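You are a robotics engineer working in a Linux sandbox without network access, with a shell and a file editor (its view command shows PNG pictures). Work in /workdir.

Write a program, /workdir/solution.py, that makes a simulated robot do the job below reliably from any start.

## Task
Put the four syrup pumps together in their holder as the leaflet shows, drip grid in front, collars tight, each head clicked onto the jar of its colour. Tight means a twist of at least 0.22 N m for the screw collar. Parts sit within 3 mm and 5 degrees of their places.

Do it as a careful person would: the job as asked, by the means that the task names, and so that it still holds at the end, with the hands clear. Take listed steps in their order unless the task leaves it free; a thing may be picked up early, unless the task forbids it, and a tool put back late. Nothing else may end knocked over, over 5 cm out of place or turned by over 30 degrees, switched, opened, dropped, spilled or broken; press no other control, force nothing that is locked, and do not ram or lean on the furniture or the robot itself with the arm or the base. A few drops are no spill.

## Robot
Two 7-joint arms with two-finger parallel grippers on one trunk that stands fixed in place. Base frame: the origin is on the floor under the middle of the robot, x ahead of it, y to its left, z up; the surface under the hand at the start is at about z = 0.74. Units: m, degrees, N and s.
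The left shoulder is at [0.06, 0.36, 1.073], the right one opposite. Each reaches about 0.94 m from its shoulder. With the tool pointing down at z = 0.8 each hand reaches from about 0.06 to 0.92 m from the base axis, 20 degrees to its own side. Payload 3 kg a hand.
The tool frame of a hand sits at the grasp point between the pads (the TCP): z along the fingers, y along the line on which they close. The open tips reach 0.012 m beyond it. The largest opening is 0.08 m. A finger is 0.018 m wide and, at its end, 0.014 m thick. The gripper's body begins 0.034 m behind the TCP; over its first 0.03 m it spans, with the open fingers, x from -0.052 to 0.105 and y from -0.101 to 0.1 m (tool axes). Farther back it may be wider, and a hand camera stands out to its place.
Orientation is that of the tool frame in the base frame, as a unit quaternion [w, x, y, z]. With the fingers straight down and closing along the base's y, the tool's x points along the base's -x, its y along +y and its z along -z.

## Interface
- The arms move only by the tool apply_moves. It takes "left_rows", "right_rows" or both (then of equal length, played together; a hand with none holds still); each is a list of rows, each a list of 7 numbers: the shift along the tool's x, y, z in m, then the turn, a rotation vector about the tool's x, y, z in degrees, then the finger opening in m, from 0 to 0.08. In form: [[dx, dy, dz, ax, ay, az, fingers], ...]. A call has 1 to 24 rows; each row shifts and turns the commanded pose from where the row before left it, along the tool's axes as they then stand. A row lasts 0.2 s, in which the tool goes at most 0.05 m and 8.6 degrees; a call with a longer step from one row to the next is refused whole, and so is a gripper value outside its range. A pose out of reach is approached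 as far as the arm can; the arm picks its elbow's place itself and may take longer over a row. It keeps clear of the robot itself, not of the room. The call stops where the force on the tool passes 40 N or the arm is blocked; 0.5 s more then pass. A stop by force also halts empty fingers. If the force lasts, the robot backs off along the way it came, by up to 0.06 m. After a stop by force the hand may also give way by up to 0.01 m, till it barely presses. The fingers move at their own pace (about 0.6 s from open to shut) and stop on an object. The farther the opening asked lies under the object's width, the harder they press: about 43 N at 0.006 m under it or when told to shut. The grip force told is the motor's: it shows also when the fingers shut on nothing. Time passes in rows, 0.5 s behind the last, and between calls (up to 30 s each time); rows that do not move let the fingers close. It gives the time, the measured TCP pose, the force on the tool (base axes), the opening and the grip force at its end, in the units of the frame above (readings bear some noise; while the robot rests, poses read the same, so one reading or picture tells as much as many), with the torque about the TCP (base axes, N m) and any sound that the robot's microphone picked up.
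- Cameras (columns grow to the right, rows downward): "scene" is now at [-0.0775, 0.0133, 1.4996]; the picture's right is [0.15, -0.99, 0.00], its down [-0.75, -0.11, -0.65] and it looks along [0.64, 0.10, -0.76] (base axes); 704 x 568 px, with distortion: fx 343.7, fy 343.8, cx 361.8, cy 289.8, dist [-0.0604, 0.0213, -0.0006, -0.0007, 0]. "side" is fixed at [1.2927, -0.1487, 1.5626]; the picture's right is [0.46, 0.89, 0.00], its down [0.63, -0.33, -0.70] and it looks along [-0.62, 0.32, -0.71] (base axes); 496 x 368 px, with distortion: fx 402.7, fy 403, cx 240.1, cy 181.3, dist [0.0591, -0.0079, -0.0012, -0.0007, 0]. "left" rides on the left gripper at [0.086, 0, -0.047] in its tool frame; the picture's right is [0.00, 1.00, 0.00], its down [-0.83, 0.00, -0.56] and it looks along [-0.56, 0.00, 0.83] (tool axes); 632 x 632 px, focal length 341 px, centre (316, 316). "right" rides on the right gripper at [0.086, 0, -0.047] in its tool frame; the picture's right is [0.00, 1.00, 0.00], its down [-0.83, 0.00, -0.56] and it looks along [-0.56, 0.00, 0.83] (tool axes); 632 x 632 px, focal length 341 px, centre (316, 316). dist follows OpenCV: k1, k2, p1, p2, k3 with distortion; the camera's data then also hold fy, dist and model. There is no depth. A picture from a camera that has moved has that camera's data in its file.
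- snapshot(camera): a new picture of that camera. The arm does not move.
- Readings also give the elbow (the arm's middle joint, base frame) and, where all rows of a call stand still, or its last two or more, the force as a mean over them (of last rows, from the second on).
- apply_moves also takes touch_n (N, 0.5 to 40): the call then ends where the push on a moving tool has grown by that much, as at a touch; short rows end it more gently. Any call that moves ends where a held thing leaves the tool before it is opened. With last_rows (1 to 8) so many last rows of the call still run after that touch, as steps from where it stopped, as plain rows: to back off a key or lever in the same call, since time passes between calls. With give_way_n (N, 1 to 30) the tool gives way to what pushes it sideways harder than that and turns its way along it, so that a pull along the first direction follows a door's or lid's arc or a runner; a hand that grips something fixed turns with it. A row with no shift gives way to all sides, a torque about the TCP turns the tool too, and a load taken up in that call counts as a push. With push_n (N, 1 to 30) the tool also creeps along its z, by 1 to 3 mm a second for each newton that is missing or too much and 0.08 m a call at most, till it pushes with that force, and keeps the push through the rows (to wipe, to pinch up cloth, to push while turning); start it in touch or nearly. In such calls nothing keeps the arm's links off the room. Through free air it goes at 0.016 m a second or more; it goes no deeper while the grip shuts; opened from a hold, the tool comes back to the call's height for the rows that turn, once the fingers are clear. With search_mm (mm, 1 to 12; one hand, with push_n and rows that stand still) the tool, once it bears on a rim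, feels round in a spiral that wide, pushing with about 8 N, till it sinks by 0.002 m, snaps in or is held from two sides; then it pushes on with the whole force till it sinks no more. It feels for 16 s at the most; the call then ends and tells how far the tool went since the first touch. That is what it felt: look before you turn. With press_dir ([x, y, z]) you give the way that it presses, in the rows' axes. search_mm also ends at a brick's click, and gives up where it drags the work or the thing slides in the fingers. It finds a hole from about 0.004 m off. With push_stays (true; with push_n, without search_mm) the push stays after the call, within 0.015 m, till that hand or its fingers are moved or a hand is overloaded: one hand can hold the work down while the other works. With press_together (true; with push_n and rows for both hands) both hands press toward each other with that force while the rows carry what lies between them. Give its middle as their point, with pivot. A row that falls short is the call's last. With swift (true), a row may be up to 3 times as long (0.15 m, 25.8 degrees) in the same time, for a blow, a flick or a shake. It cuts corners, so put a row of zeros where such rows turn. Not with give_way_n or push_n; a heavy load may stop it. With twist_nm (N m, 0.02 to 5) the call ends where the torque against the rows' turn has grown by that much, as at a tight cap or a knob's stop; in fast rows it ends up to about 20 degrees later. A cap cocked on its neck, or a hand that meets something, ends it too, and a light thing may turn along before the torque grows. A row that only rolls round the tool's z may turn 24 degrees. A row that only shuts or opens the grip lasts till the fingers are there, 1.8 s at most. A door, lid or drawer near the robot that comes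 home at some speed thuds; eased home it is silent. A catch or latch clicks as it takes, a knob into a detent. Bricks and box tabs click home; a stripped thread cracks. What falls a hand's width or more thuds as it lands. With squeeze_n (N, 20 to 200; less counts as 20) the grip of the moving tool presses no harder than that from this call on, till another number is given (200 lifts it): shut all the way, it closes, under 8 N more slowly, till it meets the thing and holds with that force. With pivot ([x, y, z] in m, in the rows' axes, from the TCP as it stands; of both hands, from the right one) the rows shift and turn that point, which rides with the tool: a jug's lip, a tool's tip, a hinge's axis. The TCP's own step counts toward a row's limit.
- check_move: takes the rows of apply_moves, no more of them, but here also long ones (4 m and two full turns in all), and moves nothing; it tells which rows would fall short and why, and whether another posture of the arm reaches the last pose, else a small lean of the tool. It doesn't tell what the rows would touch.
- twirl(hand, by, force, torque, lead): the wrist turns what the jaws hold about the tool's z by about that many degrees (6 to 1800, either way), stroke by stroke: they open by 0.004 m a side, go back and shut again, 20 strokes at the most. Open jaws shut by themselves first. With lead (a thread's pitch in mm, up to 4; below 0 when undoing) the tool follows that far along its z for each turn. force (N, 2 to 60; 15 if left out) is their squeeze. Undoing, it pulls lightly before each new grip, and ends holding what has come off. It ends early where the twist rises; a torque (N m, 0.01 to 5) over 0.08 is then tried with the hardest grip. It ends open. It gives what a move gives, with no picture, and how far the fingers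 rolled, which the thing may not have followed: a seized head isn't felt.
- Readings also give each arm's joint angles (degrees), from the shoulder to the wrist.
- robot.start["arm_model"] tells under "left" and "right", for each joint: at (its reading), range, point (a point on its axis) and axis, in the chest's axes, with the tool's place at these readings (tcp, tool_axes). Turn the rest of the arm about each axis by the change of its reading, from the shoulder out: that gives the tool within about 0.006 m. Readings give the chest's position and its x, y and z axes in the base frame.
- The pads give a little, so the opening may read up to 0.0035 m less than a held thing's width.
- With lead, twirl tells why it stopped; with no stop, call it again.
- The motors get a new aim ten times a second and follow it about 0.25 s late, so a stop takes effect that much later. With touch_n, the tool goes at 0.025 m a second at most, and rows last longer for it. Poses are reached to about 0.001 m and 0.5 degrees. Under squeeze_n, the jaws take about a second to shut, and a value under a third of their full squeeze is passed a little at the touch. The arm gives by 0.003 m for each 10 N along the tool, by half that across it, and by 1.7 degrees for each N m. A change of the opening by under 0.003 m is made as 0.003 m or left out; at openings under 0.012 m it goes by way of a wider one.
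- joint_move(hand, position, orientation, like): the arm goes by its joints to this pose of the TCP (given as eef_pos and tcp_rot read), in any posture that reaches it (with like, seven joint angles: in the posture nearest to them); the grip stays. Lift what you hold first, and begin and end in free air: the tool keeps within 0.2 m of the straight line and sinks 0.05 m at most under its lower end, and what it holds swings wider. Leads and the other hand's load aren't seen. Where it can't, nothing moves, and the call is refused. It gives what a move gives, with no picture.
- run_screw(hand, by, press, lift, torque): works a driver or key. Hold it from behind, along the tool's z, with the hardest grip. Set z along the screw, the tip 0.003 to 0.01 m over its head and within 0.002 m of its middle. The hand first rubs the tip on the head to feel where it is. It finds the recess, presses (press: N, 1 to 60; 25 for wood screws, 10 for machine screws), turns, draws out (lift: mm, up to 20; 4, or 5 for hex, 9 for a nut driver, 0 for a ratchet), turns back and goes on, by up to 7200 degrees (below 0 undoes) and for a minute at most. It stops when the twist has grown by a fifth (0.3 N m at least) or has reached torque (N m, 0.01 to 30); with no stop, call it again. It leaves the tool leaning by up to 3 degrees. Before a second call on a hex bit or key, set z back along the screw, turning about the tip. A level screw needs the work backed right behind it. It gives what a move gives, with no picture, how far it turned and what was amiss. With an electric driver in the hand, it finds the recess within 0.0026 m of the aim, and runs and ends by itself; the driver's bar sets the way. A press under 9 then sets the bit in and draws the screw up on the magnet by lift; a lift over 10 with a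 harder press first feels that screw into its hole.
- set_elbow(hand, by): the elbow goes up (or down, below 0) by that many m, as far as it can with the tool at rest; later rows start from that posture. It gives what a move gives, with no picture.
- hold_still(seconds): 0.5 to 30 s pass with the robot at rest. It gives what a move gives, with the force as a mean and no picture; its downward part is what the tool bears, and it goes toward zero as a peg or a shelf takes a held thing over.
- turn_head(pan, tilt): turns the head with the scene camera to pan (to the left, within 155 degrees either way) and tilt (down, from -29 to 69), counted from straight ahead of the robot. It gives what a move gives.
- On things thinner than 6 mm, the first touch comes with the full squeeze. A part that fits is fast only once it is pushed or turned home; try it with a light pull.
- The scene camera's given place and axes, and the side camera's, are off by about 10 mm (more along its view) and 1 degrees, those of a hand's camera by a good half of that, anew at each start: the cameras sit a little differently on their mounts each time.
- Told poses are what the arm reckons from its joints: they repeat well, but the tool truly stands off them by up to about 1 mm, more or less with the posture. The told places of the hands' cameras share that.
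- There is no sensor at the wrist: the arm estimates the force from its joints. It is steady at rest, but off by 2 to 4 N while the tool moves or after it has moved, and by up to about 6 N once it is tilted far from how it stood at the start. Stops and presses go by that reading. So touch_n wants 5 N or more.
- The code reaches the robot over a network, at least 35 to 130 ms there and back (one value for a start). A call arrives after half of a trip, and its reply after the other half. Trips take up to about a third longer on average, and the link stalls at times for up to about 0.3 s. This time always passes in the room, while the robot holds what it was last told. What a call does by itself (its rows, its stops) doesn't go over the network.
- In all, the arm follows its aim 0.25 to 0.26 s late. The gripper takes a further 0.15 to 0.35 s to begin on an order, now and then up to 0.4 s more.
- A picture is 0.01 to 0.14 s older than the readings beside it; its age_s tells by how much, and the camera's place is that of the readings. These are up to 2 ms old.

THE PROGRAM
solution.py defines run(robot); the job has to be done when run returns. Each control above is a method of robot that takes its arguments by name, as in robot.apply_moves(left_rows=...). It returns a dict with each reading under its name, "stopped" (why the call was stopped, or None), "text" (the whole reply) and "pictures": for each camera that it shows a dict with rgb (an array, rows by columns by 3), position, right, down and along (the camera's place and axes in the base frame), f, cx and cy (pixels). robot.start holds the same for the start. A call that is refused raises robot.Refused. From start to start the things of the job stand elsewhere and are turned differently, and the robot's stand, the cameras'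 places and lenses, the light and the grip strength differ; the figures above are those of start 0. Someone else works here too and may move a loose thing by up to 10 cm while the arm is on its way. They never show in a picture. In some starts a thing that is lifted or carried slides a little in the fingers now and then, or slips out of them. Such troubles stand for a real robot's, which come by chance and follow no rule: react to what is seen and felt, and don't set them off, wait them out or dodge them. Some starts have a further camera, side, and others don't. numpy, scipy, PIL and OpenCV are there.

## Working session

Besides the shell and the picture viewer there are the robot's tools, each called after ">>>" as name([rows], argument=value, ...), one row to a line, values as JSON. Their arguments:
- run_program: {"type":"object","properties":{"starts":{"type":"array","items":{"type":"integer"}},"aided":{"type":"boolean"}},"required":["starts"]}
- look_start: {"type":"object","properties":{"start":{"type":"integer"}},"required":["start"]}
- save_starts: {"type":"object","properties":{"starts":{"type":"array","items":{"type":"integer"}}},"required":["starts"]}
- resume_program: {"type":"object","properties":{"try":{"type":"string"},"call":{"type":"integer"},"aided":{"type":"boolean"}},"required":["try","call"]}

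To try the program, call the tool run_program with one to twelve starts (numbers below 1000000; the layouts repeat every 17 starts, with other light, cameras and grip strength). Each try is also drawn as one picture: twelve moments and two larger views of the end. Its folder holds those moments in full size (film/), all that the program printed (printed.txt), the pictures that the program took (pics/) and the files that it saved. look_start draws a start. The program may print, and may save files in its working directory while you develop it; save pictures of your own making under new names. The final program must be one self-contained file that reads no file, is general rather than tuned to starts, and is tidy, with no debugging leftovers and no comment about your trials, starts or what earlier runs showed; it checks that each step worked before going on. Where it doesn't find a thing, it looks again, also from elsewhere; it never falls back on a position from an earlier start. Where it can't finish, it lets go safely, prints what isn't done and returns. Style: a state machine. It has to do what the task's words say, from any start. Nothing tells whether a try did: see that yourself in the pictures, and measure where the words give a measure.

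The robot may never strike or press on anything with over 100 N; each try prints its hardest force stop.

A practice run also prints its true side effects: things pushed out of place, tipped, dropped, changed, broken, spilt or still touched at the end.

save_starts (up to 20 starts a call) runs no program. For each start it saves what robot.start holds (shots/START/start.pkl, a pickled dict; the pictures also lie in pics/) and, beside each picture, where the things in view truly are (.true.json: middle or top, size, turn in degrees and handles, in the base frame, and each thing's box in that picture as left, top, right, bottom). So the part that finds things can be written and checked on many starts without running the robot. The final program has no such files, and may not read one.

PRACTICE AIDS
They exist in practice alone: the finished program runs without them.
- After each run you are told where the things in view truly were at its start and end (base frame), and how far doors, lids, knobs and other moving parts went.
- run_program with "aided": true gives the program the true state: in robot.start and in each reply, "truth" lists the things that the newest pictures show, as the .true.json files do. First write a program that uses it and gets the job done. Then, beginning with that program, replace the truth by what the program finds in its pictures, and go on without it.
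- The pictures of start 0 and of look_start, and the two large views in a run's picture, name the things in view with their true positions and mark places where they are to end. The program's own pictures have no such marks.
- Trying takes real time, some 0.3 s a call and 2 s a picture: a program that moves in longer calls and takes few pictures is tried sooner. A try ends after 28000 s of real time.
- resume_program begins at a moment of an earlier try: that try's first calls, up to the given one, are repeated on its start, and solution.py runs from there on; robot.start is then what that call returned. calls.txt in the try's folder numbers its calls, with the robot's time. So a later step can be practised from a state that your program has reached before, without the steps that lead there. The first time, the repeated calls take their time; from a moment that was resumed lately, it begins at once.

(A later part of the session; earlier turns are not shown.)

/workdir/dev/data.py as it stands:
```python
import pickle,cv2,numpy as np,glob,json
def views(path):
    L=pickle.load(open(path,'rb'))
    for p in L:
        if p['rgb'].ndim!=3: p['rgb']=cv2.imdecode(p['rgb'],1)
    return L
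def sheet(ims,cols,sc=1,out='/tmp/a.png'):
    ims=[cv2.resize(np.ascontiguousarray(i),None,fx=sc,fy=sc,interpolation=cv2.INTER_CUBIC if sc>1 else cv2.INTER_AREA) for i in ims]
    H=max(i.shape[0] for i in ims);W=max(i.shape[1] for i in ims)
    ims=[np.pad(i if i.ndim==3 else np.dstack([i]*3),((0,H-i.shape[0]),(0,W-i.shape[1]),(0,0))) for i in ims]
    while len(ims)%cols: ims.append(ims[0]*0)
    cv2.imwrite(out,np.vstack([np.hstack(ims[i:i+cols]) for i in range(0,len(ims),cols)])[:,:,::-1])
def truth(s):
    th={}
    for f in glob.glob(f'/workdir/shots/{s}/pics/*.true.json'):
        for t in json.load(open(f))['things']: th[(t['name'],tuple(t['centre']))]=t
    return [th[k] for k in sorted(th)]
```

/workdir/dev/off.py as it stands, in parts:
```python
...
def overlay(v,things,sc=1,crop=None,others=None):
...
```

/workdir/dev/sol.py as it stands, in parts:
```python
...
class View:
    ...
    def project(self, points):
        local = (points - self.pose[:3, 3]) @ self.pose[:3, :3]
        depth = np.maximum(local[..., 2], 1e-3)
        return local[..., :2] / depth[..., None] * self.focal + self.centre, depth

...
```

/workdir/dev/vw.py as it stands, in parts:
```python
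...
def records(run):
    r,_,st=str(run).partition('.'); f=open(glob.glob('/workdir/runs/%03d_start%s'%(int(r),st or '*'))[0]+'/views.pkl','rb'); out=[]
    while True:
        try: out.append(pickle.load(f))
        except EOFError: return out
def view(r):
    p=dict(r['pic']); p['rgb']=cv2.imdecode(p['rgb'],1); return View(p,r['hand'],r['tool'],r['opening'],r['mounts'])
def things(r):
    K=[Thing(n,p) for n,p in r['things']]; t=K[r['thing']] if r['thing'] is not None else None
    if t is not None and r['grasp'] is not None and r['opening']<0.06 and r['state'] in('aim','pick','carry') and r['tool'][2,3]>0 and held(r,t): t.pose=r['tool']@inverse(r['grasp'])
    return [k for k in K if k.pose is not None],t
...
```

```bash
cd /workdir; sed -n 260,520p src/g_job.py; cd dev; cat mk.py instr.py lg.sh vw.py ed.py
```

```text
        if self.holder.pose is not None:
            for hand in HANDS:
                self.park(hand)
        views = []
        for offset in (0, 0.05, 0.1):
            views += self.rig.survey(offset)
            self.calibrated = self.calibrated or calibrate(views, self.rig.mounts) < 1.5
            self.locate(views)
            if self.calibrated and all(thing.pose is not None for thing in self.things if thing.kind != "stand"):
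                break
        self.inspected = True
        return State.FINISH if self.holder.pose is None else State.CHOOSE

    def choose(self):
        self.move = self.placing = None
        self.moves, self.misses = self.moves + 1, 0
        if self.moves > MOST_MOVES:
            return State.FINISH
        for thing in self.unfastened():
            return self.choose_fastening(thing)
        kind = next((kind for kind in STEPS if self.loose(kind)), None)
        if kind is None:
            return State.FINISH if self.inspected else State.SURVEY
        later = [thing for step in STEPS[STEPS.index(kind) + 1:] for thing in self.loose(step) if thing.pose is not None]
        parts = [thing for thing in self.loose(kind) if thing.pose is not None]
        transfer = self.relay(thing for thing in later if self.in_the_way(thing, kind))
        if not transfer:
            direct = [next(self.planner(thing).direct(thing.pose, self.free_seats(thing)), None) for thing in parts]
            transfer = min(filter(None, direct), key=lambda pair: pair[1].cost, default=None)
            if kind == "grid" and parts and self.slides < 3 and (not transfer or transfer[1].cost > 5.5):
                for self.move in self.planner(parts[0]).slides(self.free_seats(parts[0])):
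                    return State.SLIDE
        transfer = transfer or self.relay(parts)
        if not transfer:
            print(f"No {kind} can be taken.")
            return State.FINISH if self.inspected else State.SURVEY
        self.move, self.placing = transfer
        return State.PICK

    def relay(self, things):
        """A transfer that lays one of the things in a free place."""
        for thing in things:
            planner, found = self.planner(thing), []
            for fine in (False, True) if thing.kind == "body" else (False,):
                if not found or found[0][0].cost > 3:
                    found += itertools.islice(planner.relays(planner.holds(thing.pose, False, fine), self.free_seats(thing)), 1)
            if found:
                return min(found, key=lambda pair: pair[0].cost)
        return None

    def choose_fastening(self, thing):
        planner, pose = self.planner(thing), self.seat_pose(thing.kind, self.seats[thing])
        state = {"grid": State.SETTLE, "collar": State.TIGHTEN, "head": State.CLICK}[thing.kind]
        for self.move in planner.twists(pose) if state is State.TIGHTEN else planner.presses(pose):
            return state
        raise Trouble(f"no hand gets at the {thing.name}")

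    def pick(self):
        move = self.move
        if not self.close_in():
            return State.CHOOSE
        self.descend(move.poses[0])
        self.rig.grip(move.hand, 0)
        self.check_grip()
        self.loaded = True
        self.rig.follow(move.hand, [move.poses[1]], SLOW)
        self.check_load()
        return State.CARRY

    def carry(self):
        if not self.carry_to([(self.placing.seat, self.placing.target)]):
            raise Trouble(f"the {self.move.thing.name} cannot be brought there as it is held")
        return State.AIM

    def carry_to(self, targets):
        move, planner = self.move, self.planner(self.move.thing)
        for placing in planner.placings([move], targets):
            legs = planner.way(move.hand, self.rig.pose(move.hand), placing.aim, placing.opening, move.grasp)
            if legs:
                self.placing = placing
                self.follow(move.hand, legs, LOADED)
                return True
        return False

    def aim(self):
        placing, thing = self.placing, self.move.thing
        base = self.seated(BASES.get(thing.kind), placing.seat)
        for _ in range(3):
            self.rig.follow(placing.hand, [placing.aim], SLOW)
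            view = self.check_load()
            self.watch(view, thing)
            if base:
                fit = fit_outline(base, base.pose, [view], self.known(base), (0.0015, 0.0015, 0, 0, 0, 0), FINE_SPANS)
                if fit.quality > 0.45 and fit.count > 25:
                    placing.target = shift(*(fit.pose - placing.target)[:2, 3]) @ placing.target
            if angle(placing.aim, view.tool) > 12:
                return State.CARRY
            if distance(placing.aim, view.tool) < 0.002 and angle(placing.aim, view.tool) < 2:
                break
        return State.FIT

    def fit(self):
        """Each miss is followed by a new look and a try a little to one side."""
        placing, kind = self.placing, self.move.thing.kind
        aside = 0.0012 * (self.misses > 1) * turn(Z, 137 * self.misses)[:3, 0]
        placing.target = shift(*aside) @ placing.target
        if placing.seat is None:
            fitted = self.lower(0.001, 6) < 0.004
        elif kind == "grid":
            fitted = self.lower(-GRID_DROP, 8, 0.004) < GRID_DROP + 0.003
        elif kind == "jar":
            fitted = self.fit_jar()
        elif kind == "head":
            fitted = self.lower(-0.02, 6) < 0.022 and self.lower(0, 6, 0.0015) < 0.0115 and self.press_head()
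        else:
            fitted = self.lower(-0.014, 6, 0.003) < 0.016 and self.lower(0.004, 7, 0.0015) < 0.0025
        if fitted:
            return State.RELEASE
        placing.target = shift(*-aside) @ placing.target
        self.rig.follow(placing.hand, [shift(z=placing.aim[2, 3] - self.rig.pose(placing.hand)[2, 3]) @ self.rig.pose(placing.hand)], SLOW)
        self.misses += 1
        if self.misses > (7 if placing.seat else 0):
            raise Trouble(f"the {self.move.thing.name} does not go home")
        return State.AIM

    def fit_jar(self):
        hand = self.move.hand
        poses = [pose @ self.move.grasp.pose for pose in corner_first(self.placing.target, self.move.grasp)]
        self.rig.follow(hand, poses[:1], SLOW)
        return (not self.rig.push(hand, poses[1:2], 0.003, touch_n=8) and not self.rig.push(hand, poses[2:], 0.002, touch_n=30)
                and self.lower(0.003, 10, 0.003) < 0.003)

    def press_head(self):
        """Presses harder and harder, till the head clicks or slides in the fingers."""
        hand, home = self.move.hand, (self.placing.target @ self.move.grasp.pose)[2, 3]
        for force in (20, 30):
            if self.rig.press(hand, force):
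                self.fast.add(self.move.thing)
            if self.move.thing in self.fast or self.rig.pose(hand)[2, 3] < home - 0.001:
                break
        return True

    def release(self):
        placing, thing = self.placing, self.move.thing
        self.rig.grip(placing.hand, placing.opening)
        self.loaded, thing.pose = False, placing.target
        if placing.seat:
            self.seats[thing] = placing.seat
        self.withdraw()
        view, = self.rig.look(placing.hand)
        if not placing.seat:
            self.sight(thing, view)
        elif not self.sits(thing, [view]):
            raise Trouble(f"the {thing.name} does not seem to sit right")
        return State.CHOOSE

    def slide(self):
        """Drags the grid over the table, to where the fingers get round it."""
        move, thing = self.move, self.move.thing
        if not self.close_in():
            return State.CHOOSE
        self.slides += 1
        if abs(self.touch_top(0.004)) > 0.003:
            raise Trouble("the grid's top is not felt")
        way = (move.poses[1] - move.poses[0])[:3, 3]
        self.drag([way])
        self.withdraw()
        view, = self.rig.look(move.hand)
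        thing.pose = max((fit_outline(thing, shift(*share * way) @ thing.pose, [view], self.known(thing), freedom(thing, thing.pose))
                          for share in np.linspace(0, 1, 6)), key=quality_of).pose
        return State.CHOOSE

    def settle(self):
        """Feels whether the grid is down in its tray, and rubs it in where it rests on a rim."""
        front, along = self.holder.pose[:3, :2].T
        self.go_over()
        for width in (0.003, 0.005, 0.008, 0):
            if self.touch_top(0.003) < 0.002:
                self.fast.add(self.move.thing)
                self.withdraw()
                return State.CHOOSE
            if width:
                back = -0.6 * width * front
                self.drag([back, back + width * along, back - width * along, -width * along - back / 2, width * along])
                self.rig.follow(self.move.hand, [shift(z=0.008) @ self.rig.pose(self.move.hand)], SLOW)
                self.rig.follow(self.move.hand, [shift(z=0.014) @ self.move.poses[0]], SLOW)
        del self.seats[self.move.thing]
        raise Trouble("the grid does not go down into its tray")

    def tighten(self):
        move, collar = self.move, self.move.thing
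        lowest, rolled, tight = move.poses[0][2, 3] - 0.0045, 0, False
        self.go_over()
        self.descend(move.poses[0])
        while not tight and rolled < 2000:
            room = self.rig.pose(move.hand)[2, 3] - lowest
            more, tight = self.rig.twirl(move.hand, 360, float(np.clip(1000 * room, 0.01, 3)), TORQUE if rolled < 1400 else LEAST_TORQUE)
            rolled += max(more, 60)
        self.withdraw()
        if tight:
            self.fast.add(collar)
            collar.pose = shift(z=-THREAD) @ self.seat_pose("collar", self.seats[collar])
        if not self.sits(collar, self.rig.look(move.hand)) or collar not in self.fast:
            raise Trouble("the collar is not down and tight")
        return State.CHOOSE

    def click(self):
        """Presses a head home with the shut fingers."""
        move, head = self.move, self.move.thing
        self.go_over()
        self.touch_top(0.002)
        self.rig.press(move.hand, 30)
        self.withdraw()
        self.fast.add(head)
        if not self.sits(head, self.rig.look(move.hand)) or head not in self.fast:
            raise Trouble(f"the {head.name} does not click")
        return State.CHOOSE

    def recover(self):
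        """Sets down what the hand still holds, frees the hand and looks at everything anew."""
        move, loaded, self.loaded = self.move, self.loaded, False
        if move:
            self.failed.append(move)
            if loaded and self.rig.opening(move.hand) > max(0.001, move.grasp.width - 0.006):
                self.set_down()
            self.rig.grip(move.hand, max(move.opening, self.rig.opening(move.hand) + 0.008))
            if self.rig.pose(move.hand)[2, 3] < move.poses[-1][2, 3] + 0.1:
                self.withdraw()
            self.move = None
        return State.SURVEY

    def set_down(self):
        """Lowers the held part onto a free place or, failing that, onto where it was taken."""
        move, hand = self.move, self.move.hand
        self.rig.follow(hand, [shift(z=0.03) @ self.rig.pose(hand)], SLOW)
        if any(map(self.carry_to, itertools.islice(self.planner(move.thing).patches(move.thing.middle), 8))):
            self.lower(0.004, 6)
        else:
            self.rig.follow(hand, [shift(z=OVERHEAD_Z - 0.1 - self.rig.pose(hand)[2, 3]) @ self.rig.pose(hand)], LOADED)
            self.rig.follow(hand, [shift(z=OVERHEAD_Z - 0.1 - move.poses[0][2, 3]) @ move.poses[0]], LOADED)
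            self.rig.push(hand, [move.poses[0]], 0.004, touch_n=6)

    def finish(self):
        if self.holder.pose is not None:
            for hand in HANDS:
                self.park(hand)
        return State.END


def run(robot):
    Job(robot).run()
# mk.py [clean] | [run call state] [extra.py]
import sys,glob,pickle,base64,zlib
src=''.join(open(f).read() for f in sorted(glob.glob('/workdir/src/?_*.py'))); a=sys.argv[1:]
if a[:1]!=['clean']:
    src+=open('/workdir/dev/instr.py').read()
    if a and a[0][0].isdigit():
        r,_,st=a[0].partition('.'); d=glob.glob('/workdir/runs/%03d_start%s'%(int(r),st or '*'))[0]; S=pickle.load(open(d+'/states.pkl','rb'))
        src+='RESUME=(%d,%r,%r)\n'%(int(a[1]),a[2],base64.b64encode(zlib.compress(S[int(a[1]),a[2]])).decode()); a=a[3:]; print(d)
    for f in a: src+=open(f).read() if f.endswith('.py') else f+'\n'
open('/workdir/solution.py','w').write(src); compile(src,'s','exec')


# ================= development instrumentation
import pickle as _pk, time as _tm, base64 as _b64, zlib as _zl
np.set_printoptions(precision=4, suppress=True, linewidth=200)
MAXS=5; MAXT=2400
class _Dev: surveys=0; t0=_tm.time(); calls=0; log=open('log.txt','w'); views=[]; state=''; states={}; truth={}
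def L(*a): print(_Dev.calls,*a,file=_Dev.log,flush=True)
class _Robot:
    def __init__(s,r): s._r=r; s.start=r.start; s.Refused=r.Refused
    def __getattr__(s,n):
        f=getattr(s._r,n)
        def g(**k):
            r=f(**k); _Dev.calls+=1
            if n=='snapshot':
                p=dict(r['pictures'][k['camera']]); p['rgb']=cv2.imencode('.jpg',p['rgb'],[cv2.IMWRITE_JPEG_QUALITY,97,cv2.IMWRITE_JPEG_SAMPLING_FACTOR,cv2.IMWRITE_JPEG_SAMPLING_FACTOR_444])[1]
                j=_Dev.job; h=k['camera']
                _pk.dump(dict(call=_Dev.calls,state=_Dev.state,hand=h,pic=p,tool=j.rig.pose(h),opening=j.rig.opening(h),truth=r.get('truth'),mounts=dict(j.rig.mounts),
                   things=[(t.name,t.pose) for t in j.things],thing=j.things.index(j.move.thing) if j.move else None,grasp=j.move.grasp.pose if j.move and j.move.grasp else None),_Dev.vf); _Dev.vf.flush()
                _Dev.truth=r.get('truth')
            elif n not in('hold_still','check_move'):
                hs=[h for h in HANDS if h+'_rows' in k or k.get('hand')==h]
                if len(hs)==1:
                    h=hs[0]; heard=[l[:70] for l in r['text'].split('\n') if l.startswith(('heard','fingers rolled','note','short')) or 'stopped' in l and 'None' not in l]
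                    L('   ',n[:5],h[0],len(k.get(h+'_rows',[])),'T%s'%k.get('touch_n','') if 'touch_n' in k else '',r[h+'_eef_pos'],r[h+'_force'],r[h+'_opening'],[round(a) for a in r[h+'_joint angles']],*heard)
            return r
        return g
def _tp(t):
    n=t['name']; c=np.array(t['centre']); yaw=t['yaw']; COL={'straw':'red','pinea':'yellow','mint ':'green','grape':'purple'}
    if 'jar' in n: return COL[n[:5]]+' jar',c
    if 'head' in n: return n.split()[0]+' head',c
    return next((k for k in ('collar','grid','body') if k in n),n),c
_fo=fit_outline
def fit_outline(thing,pose,views,others,freedom,*a,**k):
    f=_fo(thing,pose,views,others,freedom,*a,**k)
    import sys; who=sys._getframe(1).f_code.co_name; who='check_load' if who.startswith('<') and sys._getframe(2).f_code.co_name=='check_load' else who
    if who in('sight','sits','check_load','aim') or who=='watch' and f.count>20 and f.quality<0.35:
        fr=k.get('frame'); fr=make_pose(apply(pose,thing.shape.middle)) if fr is None else fr; d=inverse(fr)@f.pose@inverse(pose)@fr
        m=apply(f.pose,thing.shape.middle); e=[c-m for n,c in map(_tp,_Dev.truth or []) if n==thing.name]
        L('  #',who,thing.name,'q%.2f n%d'%(f.quality,f.count),(d[:3,3]*1e3).round(1),Rotation.from_matrix(d[:3,:3]).as_rotvec(True).round(1),'err %s'%(min(e,key=np.linalg.norm)*1e3).round(1) if e else '')
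    return f
_find=find
def find(volume,name,*a):
    r=_find(volume,name,*a); L('  # find',name,[(round(f.quality,2),*f.pose[:3,3].round(3).tolist(),round(lean(f.pose))) for f in r]); return r
def _wrap(name):
    f=getattr(Job,name)
    def g(s):
        _Dev.state=name; m=s.move; t0=_tm.process_time()
        d={k:v for k,v in s.__dict__.items() if k!='rig'}; d['rig']=(s.rig.mounts,s.rig.commanded,s.rig.fingers)
        _Dev.states[_Dev.calls,name]=_pk.dumps(_plain(d)); _pk.dump(_Dev.states,open('states.pkl','wb'))
        L(name.upper(),'t%.0f'%s.rig.readings['time'],*([m.hand,m.thing.name] if m and name!='choose' else []))
        try: r=f(s)
        except Trouble as e: L('!!! TROUBLE',e); raise
        if name=='choose' and s.move:
            m=s.move; t=m.poses[0]; L('  plan',r.name,m.hand,m.thing.name,t[:3,3].round(3),'lean%.0f c%.1f'%(180-lean(t),m.cost),*([(m.grasp.pose[:3,3]*1e3).round(),'skew' if m.grasp.swing is not None else '',s.placing.seat,'c%.1f'%s.placing.cost] if s.placing else []),'cpu%.0f'%(_tm.process_time()-t0))
        _Dev.surveys+=name=='survey'
        if _Dev.surveys>=MAXS and name=='survey' or _tm.time()-_Dev.t0>MAXT or STOP and STOP(s,name,r): print('dev stop'); return State.END
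        return r
    setattr(Job,name,g)
def _plain(o,memo=None):
    memo={} if memo is None else memo
    if id(o) in memo: return memo[id(o)]
    if isinstance(o,(Thing,Move,Grasp,Arm)):
        r=memo[id(o)]={'__c':type(o).__name__}; r.update({k:_plain(v,memo) for k,v in o.__dict__.items()}); return r
    if isinstance(o,dict): return {'__d':[(_plain(k,memo),_plain(v,memo)) for k,v in o.items()]}
    if isinstance(o,set): return {'__s':[_plain(v,memo) for v in o]}
    if isinstance(o,(list,tuple)): return type(o)(_plain(v,memo) for v in o)
    return o
def _unplain(o,memo):
    if isinstance(o,dict):
        if id(o) in memo: return memo[id(o)]
        if '__c' in o:
            r=memo[id(o)]=object.__new__(globals()[o['__c']]); r.__dict__.update({k:_unplain(v,memo) for k,v in o.items() if k!='__c'}); return r
        if '__s' in o: return {_unplain(v,memo) for v in o['__s']}
        return {_unplain(k,memo):_unplain(v,memo) for k,v in o['__d']}
    if isinstance(o,(list,tuple)): return type(o)(_unplain(v,memo) for v in o)
    return o
for _s in State:
    if _s is not State.END: _wrap(_s.name.lower())
STOP=None; RESUME=None; HOOK=None
def run(robot):
    robot=_Robot(robot); _Dev.vf=open('views.pkl','wb'); t0=_tm.time()
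    if RESUME:
        _Dev.calls,first,blob=RESUME; j=_Dev.job=object.__new__(Job); d=_unplain(_pk.loads(_zl.decompress(_b64.b64decode(blob))),{})
        if 'left_eef_pos' not in robot.start: robot.start=robot._r.hold_still(seconds=0.5); _Dev.calls+=1
        mounts,cmd,fing=d.pop('rig'); j.__dict__.update(d); j.rig=Rig(robot); j.rig.mounts,j.rig.commanded,j.rig.fingers=mounts,cmd,fing
        sv=j.survey
        def once(): del j.survey; return State[first.upper()]
        j.survey=once
    else: j=_Dev.job=Job(robot)
    if HOOK: HOOK(j)
    j.run(); print('calls',_Dev.calls,'t %.0f real %.0f cpu %.0f'%(j.rig.readings['time'],_tm.time()-t0,_tm.process_time()))
#!/bin/bash
# lg.sh run from to [all]
f=$(ls -d /workdir/runs/$(printf %03d ${1%%.*})_start$( [[ $1 == *.* ]] && echo ${1##*.} || echo "*"))/log.txt
if [ -n "$4" ]; then awk -v a=$2 -v b=$3 '$1>=a && $1<=b' $f | cut -c1-${4}; else awk -v a=${2:-0} -v b=${3:-99999} '$1>=a && $1<=b' $f | grep -v "^[0-9]*     [at]\|# find\|CHOOSE\|CARRY\| PICK t\|RELEASE\| AIM " | cut -c1-130; fi
from off import *
def records(run):
    r,_,st=str(run).partition('.'); f=open(glob.glob('/workdir/runs/%03d_start%s'%(int(r),st or '*'))[0]+'/views.pkl','rb'); out=[]
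    while True:
        try: out.append(pickle.load(f))
        except EOFError: return out
def view(r):
    p=dict(r['pic']); p['rgb']=cv2.imdecode(p['rgb'],1); return View(p,r['hand'],r['tool'],r['opening'],r['mounts'])
def things(r):
    K=[Thing(n,p) for n,p in r['things']]; t=K[r['thing']] if r['thing'] is not None else None
    if t is not None and r['grasp'] is not None and r['opening']<0.06 and r['state'] in('aim','pick','carry') and r['tool'][2,3]>0 and held(r,t): t.pose=r['tool']@inverse(r['grasp'])
    return [k for k in K if k.pose is not None],t
def held(r,t): return r['state']=='aim' or r['opening']<{'body':0.0235,'jar':0.058,'collar':0.046,'head':0.034,'grid':0.052}[t.kind] and (t.kind!='body' or abs(r['opening']-0.0254)>0.002 and abs(r['opening']-0.017)>0.002)
if __name__=='__main__':
    R={r['call']:r for r in records(sys.argv[1])}; ims=[]; crop='c' in sys.argv; raw='r' in sys.argv
    for c in [int(a) for a in sys.argv[2:] if a.isdigit()]:
        r=R[c]; v=view(r); K,t=things(r)
        im=overlay(v,[] if raw else K,2,(t.middle,200)) if crop else cv2.resize(overlay(v,[] if raw else K),(480,480),interpolation=cv2.INTER_AREA)
        im=np.ascontiguousarray(im); cv2.putText(im,str(c),(4,18),0,.6,(255,255,0),2); ims.append(im)
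    sheet(ims,3)
def ed(f,*pairs):
    import glob
    p=glob.glob('/workdir/src/%s_*.py'%f)[0]; s=open(p).read()
    for a,b in zip(pairs[::2],pairs[1::2]):
        assert s.count(a)==1,(s.count(a),a[:80]); s=s.replace(a,b)
    open(p,'w').write(s)
def between(f,a,b,new):
    import glob
    p=glob.glob('/workdir/src/%s_*.py'%f)[0]; s=open(p).read(); assert s.count(a)==1,(s.count(a),a); i=s.index(a); j=s.index(b,i+1) if b else len(s)
    open(p,'w').write(s[:i]+new+s[j:])
```

```bash
cd /workdir/dev; cat off.py; for s in 0 2 5; do echo "== $s"; ./lg.sh 26.$s 0 9999 | grep -n "watch\|TROUBLE\|SURVEY\|RECOVER" | head -30; done; ls ds | head -30
```

```text
import sys,glob,pickle,time,json,importlib,os
sys.path.insert(0,'/workdir/dev')
import numpy as np, cv2
from data import views as rawviews, sheet, truth
src=''.join(open(f).read() for f in sorted(glob.glob('/workdir/src/?_*.py')))
open('/workdir/dev/sol.py','w').write(src)
from sol import *
import sol
def qpose(st,h): return make_pose(st[h+'_eef_pos'],Rotation.from_quat(st[h+'_tcp_rot'],scalar_first=True).as_matrix())
def loadviews(s,cal=True):
    L=rawviews(f'/workdir/ds/s{s}.pkl'); mounts={}
    V=[View(p,p['hand'],qpose(p['state'],p['hand']),p['state'][p['hand']+'_opening'],mounts) for p in L]
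    if cal:
        if os.path.exists(f'/workdir/ds/m{s}.pkl'): mounts.update(pickle.load(open(f'/workdir/ds/m{s}.pkl','rb')))
        else:
            c,r=pickle.load(open(f'/workdir/ds/c{s}.pkl','rb'))
            for i in (0,1): mounts[V[i].hand]=inverse(V[i].told)@make_pose(c[i],r[i])
        for v in V: v.update()
    return V,mounts
COL={'straw':'red','pinea':'yellow','mint ':'green','grape':'purple'}
def truthings(T):
    out=[]
    for t in T:
        n=t['name']; c=np.array(t['centre']); yaw=t['yaw']
        if 'jar' in n: out.append(Thing(COL[n[:5]]+' jar',make_pose(c-[0,0,.052])@turn(Z,yaw)))
        elif 'head' in n: out.append(Thing(n.split()[0]+' head',make_pose(c-[0,0,.014])@turn(Z,yaw-90)@shift(-.022)))
        elif 'collar' in n: out.append(Thing('collar',make_pose(c-[0,0,.009])))
        elif 'grid' in n: out.append(Thing('grid',make_pose(c-[0,0,.01])@turn(Z,yaw-90)))
        elif 'body' in n: out.append(Thing('body',make_pose(c)@turn(Z,yaw-90)@turn(Y,t['tilt'])@shift(z=.008)))
    return out
def overlay(v,things,sc=1,crop=None,others=None):
    im=cv2.resize(v.rgb,None,fx=sc,fy=sc,interpolation=cv2.INTER_CUBIC); 
    m=cv2.resize(v.free,None,fx=sc,fy=sc,interpolation=cv2.INTER_NEAREST); im[m==0]=im[m==0]*0.6+40
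    for t in things:
        if t.pose is None: continue
        p,o,c=outline(v,t,t.pose,[u for u in (others or things) if u is not t and u.pose is not None])
        for uv in (v.project(p)[0]+0.5)*sc-0.5: im[int(np.clip(round(uv[1]),0,im.shape[0]-1)),int(np.clip(round(uv[0]),0,im.shape[1]-1))]=(0,255,255)
    if crop is not None:
        c=np.clip((v.project(np.array(crop[0]))[0]*sc).astype(int),crop[1],632*sc-crop[1]); im=im[c[1]-crop[1]:c[1]+crop[1],c[0]-crop[1]:c[0]+crop[1]]
    return im
== 0
1:0 SURVEY t0
6:46   # watch grid q0.16 n58 [0. 0. 0.] [0. 0. 0.] err [-0.9 -0.2  0. ]
16:67   # watch body q0.10 n84 [ 0. -0.  0.] [0. 0. 0.] err [ 0.1  0.5 -0.9]
17:67 !!! TROUBLE a body nearby has moved
18:67 RECOVER t120 left body
19:69 SURVEY t124
34:141   # watch collar q0.05 n40 [0. 0. 0.] [0. 0. 0.] err [-1.4  0.5 -0.5]
35:141 !!! TROUBLE a collar nearby has moved
36:141 RECOVER t244 right body
37:143 SURVEY t248
70:266   # watch purple jar q0.17 n64 [0. 0. 0.] [0. 0. 0.] err [-0.7 -0.7  0. ]
98:339 !!! TROUBLE the green jar is no longer where it was
99:339 RECOVER t594 left green jar
100:341 SURVEY t598
137:459   # watch collar q0.20 n30 [0. 0. 0.] [0. 0. 0.] err [-0.8 -0.4 -0.5]
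139:463 !!! TROUBLE the body is no longer where it was
140:463 RECOVER t802 right body
141:465 SURVEY t806
== 2
1:0 SURVEY t0
43:147   # watch purple jar q0.35 n101 [ 0. -0.  0.] [0. 0. 0.] err [-0.1 -0.5  0. ]
45:150   # watch purple jar q0.22 n85 [ 0. -0.  0.] [0. 0. 0.] err [-0.1 -0.5  0. ]
68:211   # watch body q0.27 n60 [ 0. -0.  0.] [0. 0. 0.] err [-0.6  0.6  1.2]
79:238   # watch collar q0.11 n46 [0. 0. 0.] [0. 0. 0.] err [-0.  -0.4 -0.5]
83:241   # watch collar q0.05 n37 [0. 0. 0.] [0. 0. 0.] err [-0.  -0.4 -0.5]
84:241 !!! TROUBLE a collar nearby has moved
85:241 RECOVER t405 right body
86:247 SURVEY t421
95:290   # watch body q0.25 n115 [0. 0. 0.] [0. 0. 0.] err [-0.4 -0.5 -0.4]
97:294   # watch body q0.29 n43 [0. 0. 0.] [0. 0. 0.] err [-0.4 -0.5 -0.4]
140:396   # watch collar q0.31 n77 [0. 0. 0.] [0. 0. 0.] err [ 0.2 -1.3 -0.5]
212:562 !!! TROUBLE the right hand fell short
213:562 RECOVER t1296 right green head
214:564 SURVEY t1299
229:629 !!! TROUBLE the left hand fell short
230:629 RECOVER t1391 left yellow head
231:631 SURVEY t1394
258:724 SURVEY t1525
== 5
1:0 SURVEY t0
7:51 !!! TROUBLE the body cannot be brought there as it is held
8:51 RECOVER t84 right body
9:59 SURVEY t108
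53:213   # watch purple jar q0.26 n111 [ 0. -0.  0.] [0. 0. 0.] err [ 0.8 -0.1  0. ]
55:216   # watch purple jar q0.29 n54 [ 0. -0.  0.] [0. 0. 0.] err [ 0.8 -0.1  0. ]
126:401 !!! TROUBLE the fingers do not hold the body
127:401 RECOVER t692 left body
128:403 SURVEY t696
140:452 !!! TROUBLE the body is no longer where it was
141:452 RECOVER t766 left body
142:454 SURVEY t770
151:498 !!! TROUBLE the body is no longer where it was
152:498 RECOVER t833 left body
153:500 SURVEY t836ls: cannot access 'ds': No such file or directory
```

```bash
cd /workdir/dev; python vw.py 26.0 67 141 463; cp /tmp/a.png /tmp/b.png; python vw.py 26.2 241; python -c "
import cv2,numpy as np
a=cv2.imread('/tmp/b.png');b=cv2.imread('/tmp/a.png');print(a.shape,b.shape)"
```

```text
(480, 1440, 3) (480, 1440, 3)
```

View /tmp/b.png

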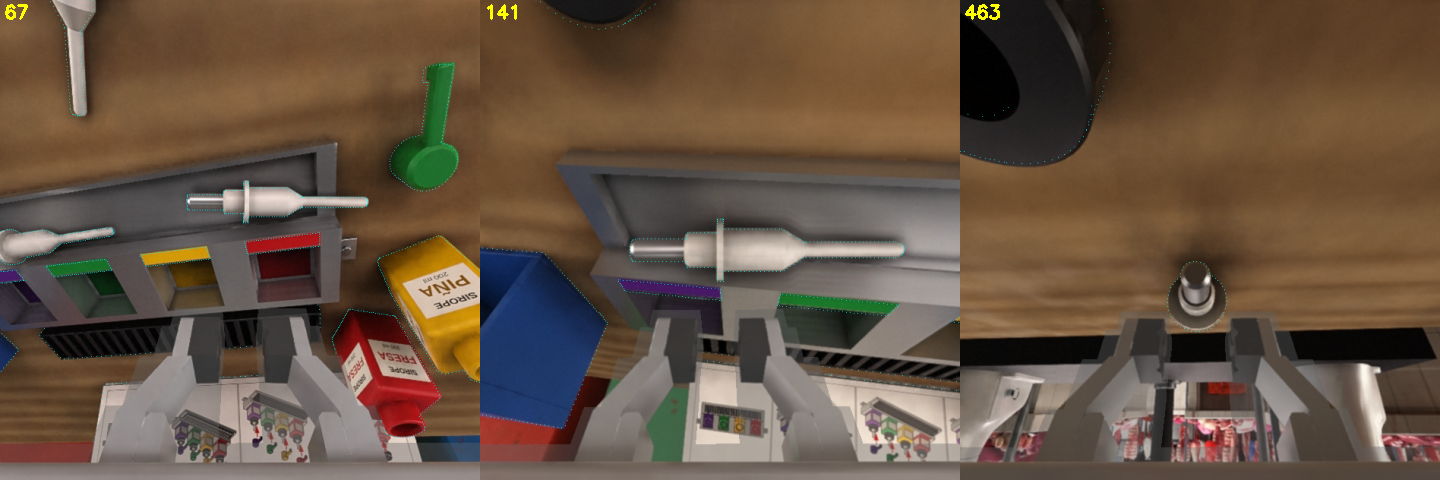

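```bash
cd /workdir/dev; ./lg.sh 26.5 28 60 170; ./lg.sh 26.5 385 402 170;  ./lg.sh 26.5 403 452 200 | grep "find\|plan\|#"; ./lg.sh 26.2 552 563 170
```

```text
37   # find holder [(0.86, 0.656, 0.15, 0.74, 0)]
37   # find leaflet [(0.96, 0.854, 0.103, 0.74, 0)]
37   # find stand [(0.92, 0.705, -0.16, 0.74, 0)]
37   # find red jar [(0.8, 0.772, 0.44, 0.74, 0)]
37   # find yellow jar [(0.66, 0.661, 0.412, 0.74, 0)]
37   # find green jar [(0.55, 0.797, 0.544, 0.74, 0)]
37   # find purple jar [(0.59, 0.664, 0.496, 0.74, 0)]
37   # find grid [(0.8, 0.753, 0.16, 0.74, 0)]
37   # find red head [(0.94, 0.498, 0.394, 0.74, 0)]
37   # find yellow head [(0.81, 0.512, 0.599, 0.74, 0)]
37   # find green head [(0.94, 0.516, 0.326, 0.74, 0)]
37   # find purple head [(0.79, 0.697, 0.56, 0.74, 0)]
37   # find collar [(0.96, 0.65, -0.308, 0.74, 0), (0.92, 0.582, -0.078, 0.74, 0), (0.91, 0.517, -0.228, 0.74, 0), (0.87, 0.454, -0.122, 0.74, 0)]
37   # find body [(0.91, 0.859, -0.17, 0.754, 83), (0.88, 0.763, -0.29, 0.753, 83), (0.83, 0.597, 0.019, 0.759, 87), (0.77, 0.326, 0.753, 0.819, 133)]
37 CHOOSE t36
37   plan PICK right body [ 0.86  -0.17   0.756] lean8 c1.1 [ 2. -0. -0.]  None c1.5 cpu1
37 PICK t36 right body
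38     apply l 8  [0.5807, 0.5604, 1.1293] [2.2, -2.5, 0.1] 0.0799 [-17, 0, -4, 110, 0, 71, -21]
39     apply r 16  [0.7042, -0.235, 0.9849] [-1.3, 1.9, 0.4] 0.0355 [-2, 25, 16, 98, -12, 60, -62]
40     apply r 16  [0.8594, -0.1686, 0.8901] [-1.6, 0.1, 0.7] 0.0355 [0, 66, 29, 47, -29, 64, -168]
42   # sight body q0.91 n193 [ 0.4  0.3 -0.3] [ 0.2 -1.3  0.2] err [ 0.2 -0.6 -0.3]
43     apply r 24 T8 [0.859, -0.1691, 0.7964] [-1.1, 1.6, -1.9] 0.0355 [1, 74, 27, 46, -31, 56, -168]
44     apply r 3 T8 [0.8589, -0.1686, 0.7844] [-1.4, 1.0, -1.0] 0.0355 [2, 76, 27, 45, -31, 55, -168]
46   # sight body q0.83 n175 [ 0.1  0.  -0.3] [-0.2  0.3  0. ] err [ 0.1 -0.6 -0. ]
47     apply r 8 T8 [0.8599, -0.1693, 0.7549] [-1.1, 0.1, -0.6] 0.0355 [3, 81, 26, 39, -31, 55, -170]
48     apply r 1  [0.8599, -0.1694, 0.7547] [-1.1, 0.4, -0.8] 0.0209 [3, 81, 26, 39, -31, 55, -170]
49     apply r 5  [0.8599, -0.1701, 0.7845] [-2.6, 1.3, -0.8] 0.0209 [2, 76, 26, 45, -31, 55, -168]
51   # check_load body q0.97 n91 [-0.2 -0.   0.1] [-0.1  0.3 -0.1] err [-0.4 -0.5  0.3]
51   # check_load body q0.97 n90 [-0.2 -0.1  0.1] [-0.1  0.5 -0.1] err [-0.4 -0.5  0.3]
51 CARRY t84 right body
51 !!! TROUBLE the body cannot be brought there as it is held
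51 RECOVER t84 right body
52     apply r 5  [0.86, -0.1697, 0.8137] [-1.8, -0.2, -1.0] 0.0209 [1, 72, 27, 48, -30, 56, -168]
53     apply r 8  [0.8596, -0.1681, 0.9999] [-1.3, -0.4, -2.2] 0.0209 [2, 60, 29, 41, -27, 74, -170]
54     apply r 2  [0.8603, -0.1706, 0.9994] [-1.9, -0.1, -1.7] 0.0209 [2, 60, 29, 42, -27, 74, -171]
55     apply r 24 T6 [0.8601, -0.1714, 0.9055] [-1.0, -1.3, -2.3] 0.0209 [0, 63, 28, 50, -28, 62, -169]
56     apply r 24 T6 [0.8608, -0.172, 0.81] [-3.0, -0.8, -0.7] 0.0209 [1, 72, 26, 47, -29, 56, -169]
57     apply r 14 T6 [0.8601, -0.1715, 0.7552] [-0.6, 0.0, -1.7] 0.0209 [3, 81, 25, 40, -29, 55, -170]
58     apply r 1  [0.86, -0.1715, 0.755] [-0.8, 0.1, -0.9] 0.0358 [3, 81, 25, 39, -29, 55, -170]
59     apply r 16  [0.8612, -0.1708, 0.8905] [-2.6, 0.9, -1.8] 0.0358 [0, 65, 27, 50, -28, 61, -169]
59 SURVEY t108
60     apply r 14  [0.7219, -0.3641, 1.0115] [-1.1, 1.2, -0.5] 0.0358 [-14, 24, 17, 96, -13, 62, -87]
385     apply l 1  [0.6538, 0.2853, 0.8844] [1.6, -1.4, -1.1] 0.0216 [-4, 61, 2, 56, 25, 117, -152]
386     apply l 9  [0.654, 0.2857, 0.9544] [-0.1, -1.8, 0.5] 0.0216 [-5, 56, 4, 56, 26, 122, -149]
388   # sits body q0.98 n85 [-1.   0.2 -0.5] [-0.1  0.1  0. ] err [ 0.5 -0.2  0.3]
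388 CHOOSE t676
388   plan PICK left body [0.319 0.752 0.836] lean58 c1.2 [ 3.  0. 52.]  green c4.8 cpu0
388 PICK t676 left body
389     apply l 2  [0.6547, 0.2857, 0.9556] [-0.3, -0.8, 1.0] 0.0257 [-5, 56, 4, 55, 26, 123, -148]
390     apply l 15  [0.3194, 0.752, 0.9545] [0.7, -0.6, 1.5] 0.0257 [-44, 26, -29, 109, 40, 103, -159]
391     apply l 3  [0.3188, 0.7522, 0.9041] [0.3, 0.2, 0.7] 0.0257 [-46, 31, -28, 109, 42, 100, -162]
393   # sight body q0.61 n155 [0.3 0.5 3.6] [-0.7 -1.1 -0.9] err [ 319.6 -424.8  -52.8]
393 CHOOSE t683
393   plan PICK left body [0.321 0.752 0.838] lean59 c1.2 [ 3.  0. 52.]  green c4.8 cpu0
393 PICK t683 left body
394     apply l 2  [0.3208, 0.7517, 0.9069] [0.3, 0.0, 0.8] 0.0257 [-46, 32, -27, 108, 41, 101, -163]
396   # sight body q0.45 n155 [1.  0.4 0.7] [-0.1 -1.4 -1.3] err [ 318.6 -425.3  -53.5]
397     apply l 10 T8 [0.323, 0.7531, 0.8684] [-0.9, -0.4, -0.1] 0.0257 [-47, 37, -25, 106, 42, 99, -167]
399   # sight body q0.38 n110 [ 0.7  0.5 -1.4] [-1.9  0.4  1. ] err [ 317.9 -425.8  -52.1]
400     apply l 9 T8 [0.3227, 0.7522, 0.836] [-0.3, 0.6, 0.7] 0.0257 [-48, 42, -25, 105, 44, 99, -168]
401     apply l 1  [0.3227, 0.7523, 0.836] [-0.3, 0.7, 0.5] 0.0 [-47, 42, -25, 105, 44, 99, -168]
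401 !!! TROUBLE the fingers do not hold the body
401 RECOVER t692 left body
402     apply l 1  [0.3227, 0.7523, 0.836] [-0.2, 0.6, 0.5] 0.025 [-47, 42, -25, 105, 44, 99, -168]
441   # sits grid q0.76 n838 [-0.4 -0.9  0. ] [0. 0. 0.] err [0.3 0.2 0. ]
441   # sits body q0.90 n758 [ 0.1  0.1 -0.5] [-0.2  0.4  0.2] err [ 0.4 -0.3  0.2]
441   # sits body q0.95 n807 [-1.6 -0.8 -0.4] [ 0.2 -0.2  0.1] err [0.6 0.2 0.1]
441   # sits green jar q0.66 n1098 [ 0.1  0.2 -0.2] [-0.3  0.2 -0.1] err [0.4 0.4 0.2]
441   # sits body q0.94 n750 [ 0.5 -0.9 -0.4] [ 0.4  0.4 -0.2] err [0.8 0.1 0.2]
441   # find leaflet [(0.95, 0.854, 0.103, 0.74, 0)]
441   # find stand [(0.92, 0.705, -0.16, 0.74, 0)]
441   # find red head [(0.95, 0.498, 0.394, 0.74, 0)]
441   # find yellow head [(0.82, 0.512, 0.599, 0.74, 0)]
441   # find green head [(0.93, 0.516, 0.326, 0.74, 0)]
441   # find purple head [(0.89, 0.697, 0.56, 0.74, 0)]
441   # find collar [(0.96, 0.65, -0.308, 0.74, 0), (0.95, 0.582, -0.078, 0.74, 0), (0.91, 0.517, -0.228, 0.74, 0), (0.87, 0.454, -0.122, 0.74, 0)]
441   # find body [(0.71, 0.33, 0.727, 0.852, 133)]
441   plan PICK left body [0.318 0.762 0.817] lean58 c1.0 [ 0.  0. 51.]  green c5.0 cpu0
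449   # sight body q0.52 n159 [0.7 0.1 0.8] [-1.   0.6  1. ] err [ 321.1 -436.9  -33.5]
452   # sight body q0.34 n101 [ 4.4  0.3 -2.3] [-0.4  0.8  1. ] err [ 316.7 -437.2  -31.2]
552     apply r 2  [0.655, 0.0056, 0.9264] [-0.4, 0.1, -0.2] 0.032 [11, 38, 25, 90, -18, 56, -138]
554   # check_load green head q0.70 n87 [-0.2 -0.1  0.3] [0.1 0.1 0.2] err [ 0.7  0.4 -0.8]
554   # check_load green head q0.71 n85 [ 0.  -0.1  0.5] [ 0.  -0.   0.2] err [ 0.5  0.4 -1. ]
554   # aim collar q0.87 n126 [-0.5 -0.8  0. ] [0. 0. 0.] err [ 0.8  0.3 -0.5]
554 FIT t1281 right green head
555     apply r 6 T6 [0.6539, 0.0049, 0.9176] [0.0, 0.1, 1.8] 0.032 [11, 38, 25, 91, -19, 55, -138]
556     apply r 15 T6 [0.6548, 0.0052, 0.9055] [1.7, -0.7, 2.2] 0.032 [11, 39, 25, 91, -19, 54, -137] stopped in row 12 (right hand): the force on the tool changed by as 
557     apply r 6  [0.6554, 0.0053, 0.9015] [-1.7, -2.6, 18.9] 0.032 [11, 39, 25, 91, -19, 53, -137]
558     apply r 2  [0.655, 0.0052, 0.9013] [-0.3, -1.0, 11.3] 0.032 [11, 39, 25, 91, -19, 53, -137]
559     apply r 6  [0.6553, 0.0057, 0.8973] [-5.3, -4.5, 30.0] 0.032 [11, 40, 24, 91, -20, 52, -137] heard: snap
560     apply r 2  [0.6553, 0.0057, 0.8973] [-2.1, -1.5, 16.1] 0.032 [11, 40, 25, 91, -20, 52, -137]
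560 RELEASE t1291 right green head
561     apply r 1  [0.6551, 0.0057, 0.8972] [1.7, -0.2, 0.7] 0.0419 [11, 40, 25, 91, -20, 52, -137]
562     apply r 9  [0.6549, 0.0049, 0.9586] [1.8, -0.5, -0.7] 0.0419 [10, 35, 27, 89, -17, 59, -138]
562 !!! TROUBLE the right hand fell short
562 RECOVER t1296 right green head
563     apply r 1  [0.6549, 0.0049, 0.9585] [1.9, -0.5, -0.7] 0.0502 [10, 35, 27, 89, -17, 59, -138]
```

```bash
cd /workdir/dev; cat p1.py; cat p3.py; cat top.py; cat t6.py
```

```text
from off import *
np.set_printoptions(precision=3,suppress=True,linewidth=170)
def world(s):
    st=pickle.load(open(f'../shots/{s}/start.pkl','rb')); chest=make_pose(st['chest position'],np.transpose(st['chest axes']))
    arms={h:Arm(st['arm_model'][h],chest) for h in HANDS}
    return arms,[Thing(n,p) for n,p in pickle.load(open(f'../ds/w{s}.pkl','rb'))],pickle.load(open(f'../ds/tab{s}.pkl','rb'))
def desc(m):
    t=m.poses[0]; return '%s lean%.0f roll%.0f c%.1f'%(m.hand[0],180-lean(t),np.degrees(np.arcsin(t[2,1])),m.cost)
if __name__=='__main__':
  for s in map(int,sys.argv[1:]):
    arms,K,tab=world(s); H=K[0]; t0=time.time(); out=[]
    def seats(kind,free,name):
        if kind=='grid': return [('tray',H.pose@shift(TRAY_MIDDLE,0,FLOOR))]
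        return [(f,H.pose@shift(0,POCKETS[f],SEAT_Z[kind])) for f in free if kind in('body','collar') or name.startswith(f)]
    G=[k for k in K if k.kind=='grid'][0]
    def relay(t,S):
        P=Planner(arms,K,tab,t); r=next(P.relays(P.holds(t.pose,False),S),None)
        if t.kind=='body' and (not r or r[0].cost>3):
            q=next(P.relays(P.holds(t.pose,False,True),S),None)
            if q and (not r or q[0].cost<r[0].cost): r=q
        return r
    def rd(r): return '[%s at%s%s]'%(desc(r[0]),(r[0].grasp.pose[:3,3]*1e3).round().astype(int),'' if r[0].grasp.swing is None else ' skew%.0f'%angle(r[0].grasp.swing,np.eye(4)))
    for b in [k for k in K if k.kind=='body']:
        low=Thing('body',shift(z=-0.004)@b.pose)
        loc=apply(inverse(H.pose)@b.pose,b.shape.cloud)
        if overlap(low,G)>0 or ((loc[:,0]>-0.04)&(loc[:,0]<0.104)&(abs(loc[:,1])<0.183)).any() or not Planner(arms,K,tab,b).holds(b.pose,True):
            r=relay(b,seats('body',FLAVOURS,'body'))
            if r: b.pose=r[1].target; out.append('aside'+rd(r))
            else: out.append('ASIDE FAIL %s'%b.middle)
    for kind in SYMMETRY:
        free=list(FLAVOURS); todo=[k for k in K if k.kind==kind]; out.append('|'+kind); n=0
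        while todo and n<9:
            r=None; n+=1
            for t in todo:
                r=next(Planner(arms,K,tab,t).direct(t.pose,seats(kind,free,t.name)),None)
                if r: break
            if kind=='grid' and (not r or r[1].cost>5.5) and n==1:
                q=Planner(arms,K,tab,t).slides(seats(kind,free,t.name))
                if q: out.append('SLIDE%s'%((inverse(t.pose)@q[0].target)[:2,3])); t.pose=q[0].target; continue
            if r:
                t.pose=r[1].target; todo.remove(t); free=[f for f in free if f!=r[1].seat]; out.append('%.1f'%r[1].cost+(rd(r) if kind=='grid' else ''))
                if kind=='collar': t.pose=shift(z=-0.006)@t.pose
                continue
            for t in todo:
                r=relay(t,seats(kind,free,t.name))
                if r: break
            if r: t.pose=r[1].target; out.append('RELAY'+rd(r))
            else: out.append('FAIL %s'%[t.middle for t in todo]); break
    print(s,*out,'t %.0f'%(time.time()-t0),flush=True)
from p1 import *
cases=[(1,[0.935,-0.288]),(3,[0.917,-0.235]),(9,[0.857,-0.177]),(11,[0.812,-0.174]),(12,[0.908,-0.18]),(13,[0.9,-0.297]),(15,[0.882,-0.319])]
for s,p in cases[int(sys.argv[1])::2]:
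    arms,K,tab=world(s); b=min([k for k in K if k.kind=='body'],key=lambda k:np.linalg.norm(k.middle[:2]-p))
    P=Planner(arms,K,tab,b); pose=squared(b,b.pose); res={}
    def test(key,tools,op,info):
        tools=np.array(tools); ok=np.isfinite(arms['right'].solve(tools)[1]); boxes=HAND_BOXES+finger_boxes(op)
        for t,i,o in zip(tools,info,ok):
            if o and height_of(t,boxes)>0.002:
                g=P.room.gap(t,boxes)
                if g>res.get(key,(-1,))[0]: res[key]=(round(float(g),4),i)
    for skew in (0,15,30,45,60):
      for name,al,w in (('stem',0.055,0.0114),('ch',0,0.022),('tube',-0.066,0.008)):
        T=[];I=[]
        for sk in {skew,-skew}:
          c=apply(pose,(0,0,al)); q=shift(*c)@turn(Z,sk)@shift(*-c)@pose
          for yaw in (0,180):
            for roll in range(-20,21,5):
              for pitch in range(-150,151,5):
                t=q@downward((0,0,al),yaw+roll,pitch)@shift(z=-0.007*(name!='stem')-0.002)
                if t[2,2]<-0.4: T.append(t); I.append((sk,roll,round(180-lean(t))))
        test((name,skew),T,w+0.014+skew/2500,I)
    T=[pose@turn(Z,r)@shift(0.024,0,0.0165)@turn(Y,-90)@turn(Z,sd) for r in np.arange(-60,60,2.5) for sd in(90,-90)]
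    test('flange',T,0.017,[round(180-lean(t)) for t in T])
    print(s,{k:v for k,v in res.items() if v[0]>0.001})
from off import *
CC={'red':(220,40,40),'yellow':(230,190,30),'green':(40,170,70),'purple':(140,70,200),'blue':(50,90,220),'white':(245,245,245),'black':(20,20,20),'metal':(255,120,255),None:(140,140,150)}
def top(K,lo=(0.3,-0.62),hi=(1.0,0.35),sc=520,tool=None,text=''):
    im=np.zeros((int((hi[0]-lo[0])*sc),int((hi[1]-lo[1])*sc),3),np.uint8); im[:]=(110,80,50)
    px=lambda P:np.rint(np.c_[(hi[1]-P[:,1])*sc,(hi[0]-P[:,0])*sc]).astype(np.int32)
    S=[(apply(t.pose,s.corners),s.colour,t) for t in K if t.pose is not None for s in t.shape.solids]
    for P,c,t in sorted(S,key=lambda e:e[0][:,2].max()+0.05*(e[2].kind=='body')):
        col=CC[c] if c or t.kind!='holder' else (lambda g:(g,g,g))(int(70+3000*(P[:,2].max()-.74)))
        cv2.fillConvexPoly(im,cv2.convexHull(px(P)),col if t.kind!='leaflet' else (170,200,200))
    if tool is not None:
        for l,h in HAND_BOXES[:5]+finger_boxes(tool[1]): cv2.polylines(im,[cv2.convexHull(px(apply(tool[0],list(itertools.product(*zip(l,h))))))],True,(0,255,255))
    for y in (0.36,-0.36): cv2.circle(im,tuple(px(np.array([[0.06,y]]))[0].tolist()),int(0.79*sc),(0,0,0))
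    cv2.putText(im,text,(4,18),0,.7,(255,255,0),2); return np.pad(im,((1,1),(1,1),(0,0)))
if __name__=='__main__':
    ims=[]
    for s in map(int,sys.argv[1:]):
        K=[Thing(n,p) for n,p in pickle.load(open(f'../ds/w{s}.pkl','rb'))]
        y=np.mean([k.middle[1] for k in K if k.kind in('body','holder','stand')])
        ims.append(top(K,(0.42,y-0.42),(1.0,y+0.42),text=str(s)))
    sheet(ims,4)
from off import *
for s in map(int,sys.argv[1:]):
    V,m=loadviews(s); T=truthings(truth(s)); t0=time.time()
    vol=Volume(V,(0.2,-0.8),(1.08,0.8),[]); known=[]; tab=vol.table_outline(); vol.keep_within(tab); print(s,end=' ')
    for name,n in [('holder',1),('leaflet',1),('stand',1)]+[(c+' jar',1) for c in FLAVOURS]+[('grid',1)]+[(c+' head',1) for c in FLAVOURS]+[('collar',4),('body',4)]:
        if name=='body': vol=Volume(V,(0.2,-0.8),(1.08,0.8),known); vol.keep_within(tab)
        F=find(vol,name,n,V,known); out=[]
        for f in F:
            u=Thing(name,f.pose)
            e=min([np.linalg.norm(u.middle-w.middle)*1e3 for w in T if w.name==name]+[999])
            out.append('%d'%(f.quality*100)+('!%d'%e if e>3 and e!=999 else ''))
            known.append(u); vol.take(u)
        print(u.kind[:2] if name[:3] in('hol','lea','sta','red','gri','col','bod') else '',*out,end=' ')
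    print('t',round(time.time()-t0,1),flush=True)
    pickle.dump([(t.name,t.pose) for t in known],open(f'../ds/w{s}.pkl','wb'))
    pickle.dump(tab,open(f'../ds/tab{s}.pkl','wb'))
```

```bash
cd /workdir/dev; cat > q.py <<'E'
from vw import *
R=records('26.5'); D={r['call']:r for r in R}
ims=[]
r=D[393]; v=view(r); K,t=things(r); ims.append(cv2.resize(overlay(v,K),(480,480)))
S=[r for r in R if r['call']<=37]
for r in S: r['mounts']=D[42]['mounts']
K=things(D[42])[0]
V=[view(r) for r in S]
print([(t['name'],t['centre'],t.get('tilt')) for t in D[42]['truth'] if 'body' in t['name']])
p=np.array([0.713,-0.056,0.77])
d=[np.linalg.norm(v.project(p)[0]-316) for v in V]
for i in np.argsort(d)[:2]: ims.append(overlay(V[i],K,2,(p,240)))
sheet(ims,3)
E
python q.py
```

```text
[('pump body', [0.713, -0.056, 0.752], 83), ('pump body', [0.867, -0.169, 0.752], 83), ('pump body', [0.598, 0.011, 0.758], 87), ('pump body', [0.757, -0.295, 0.752], 83)]
```

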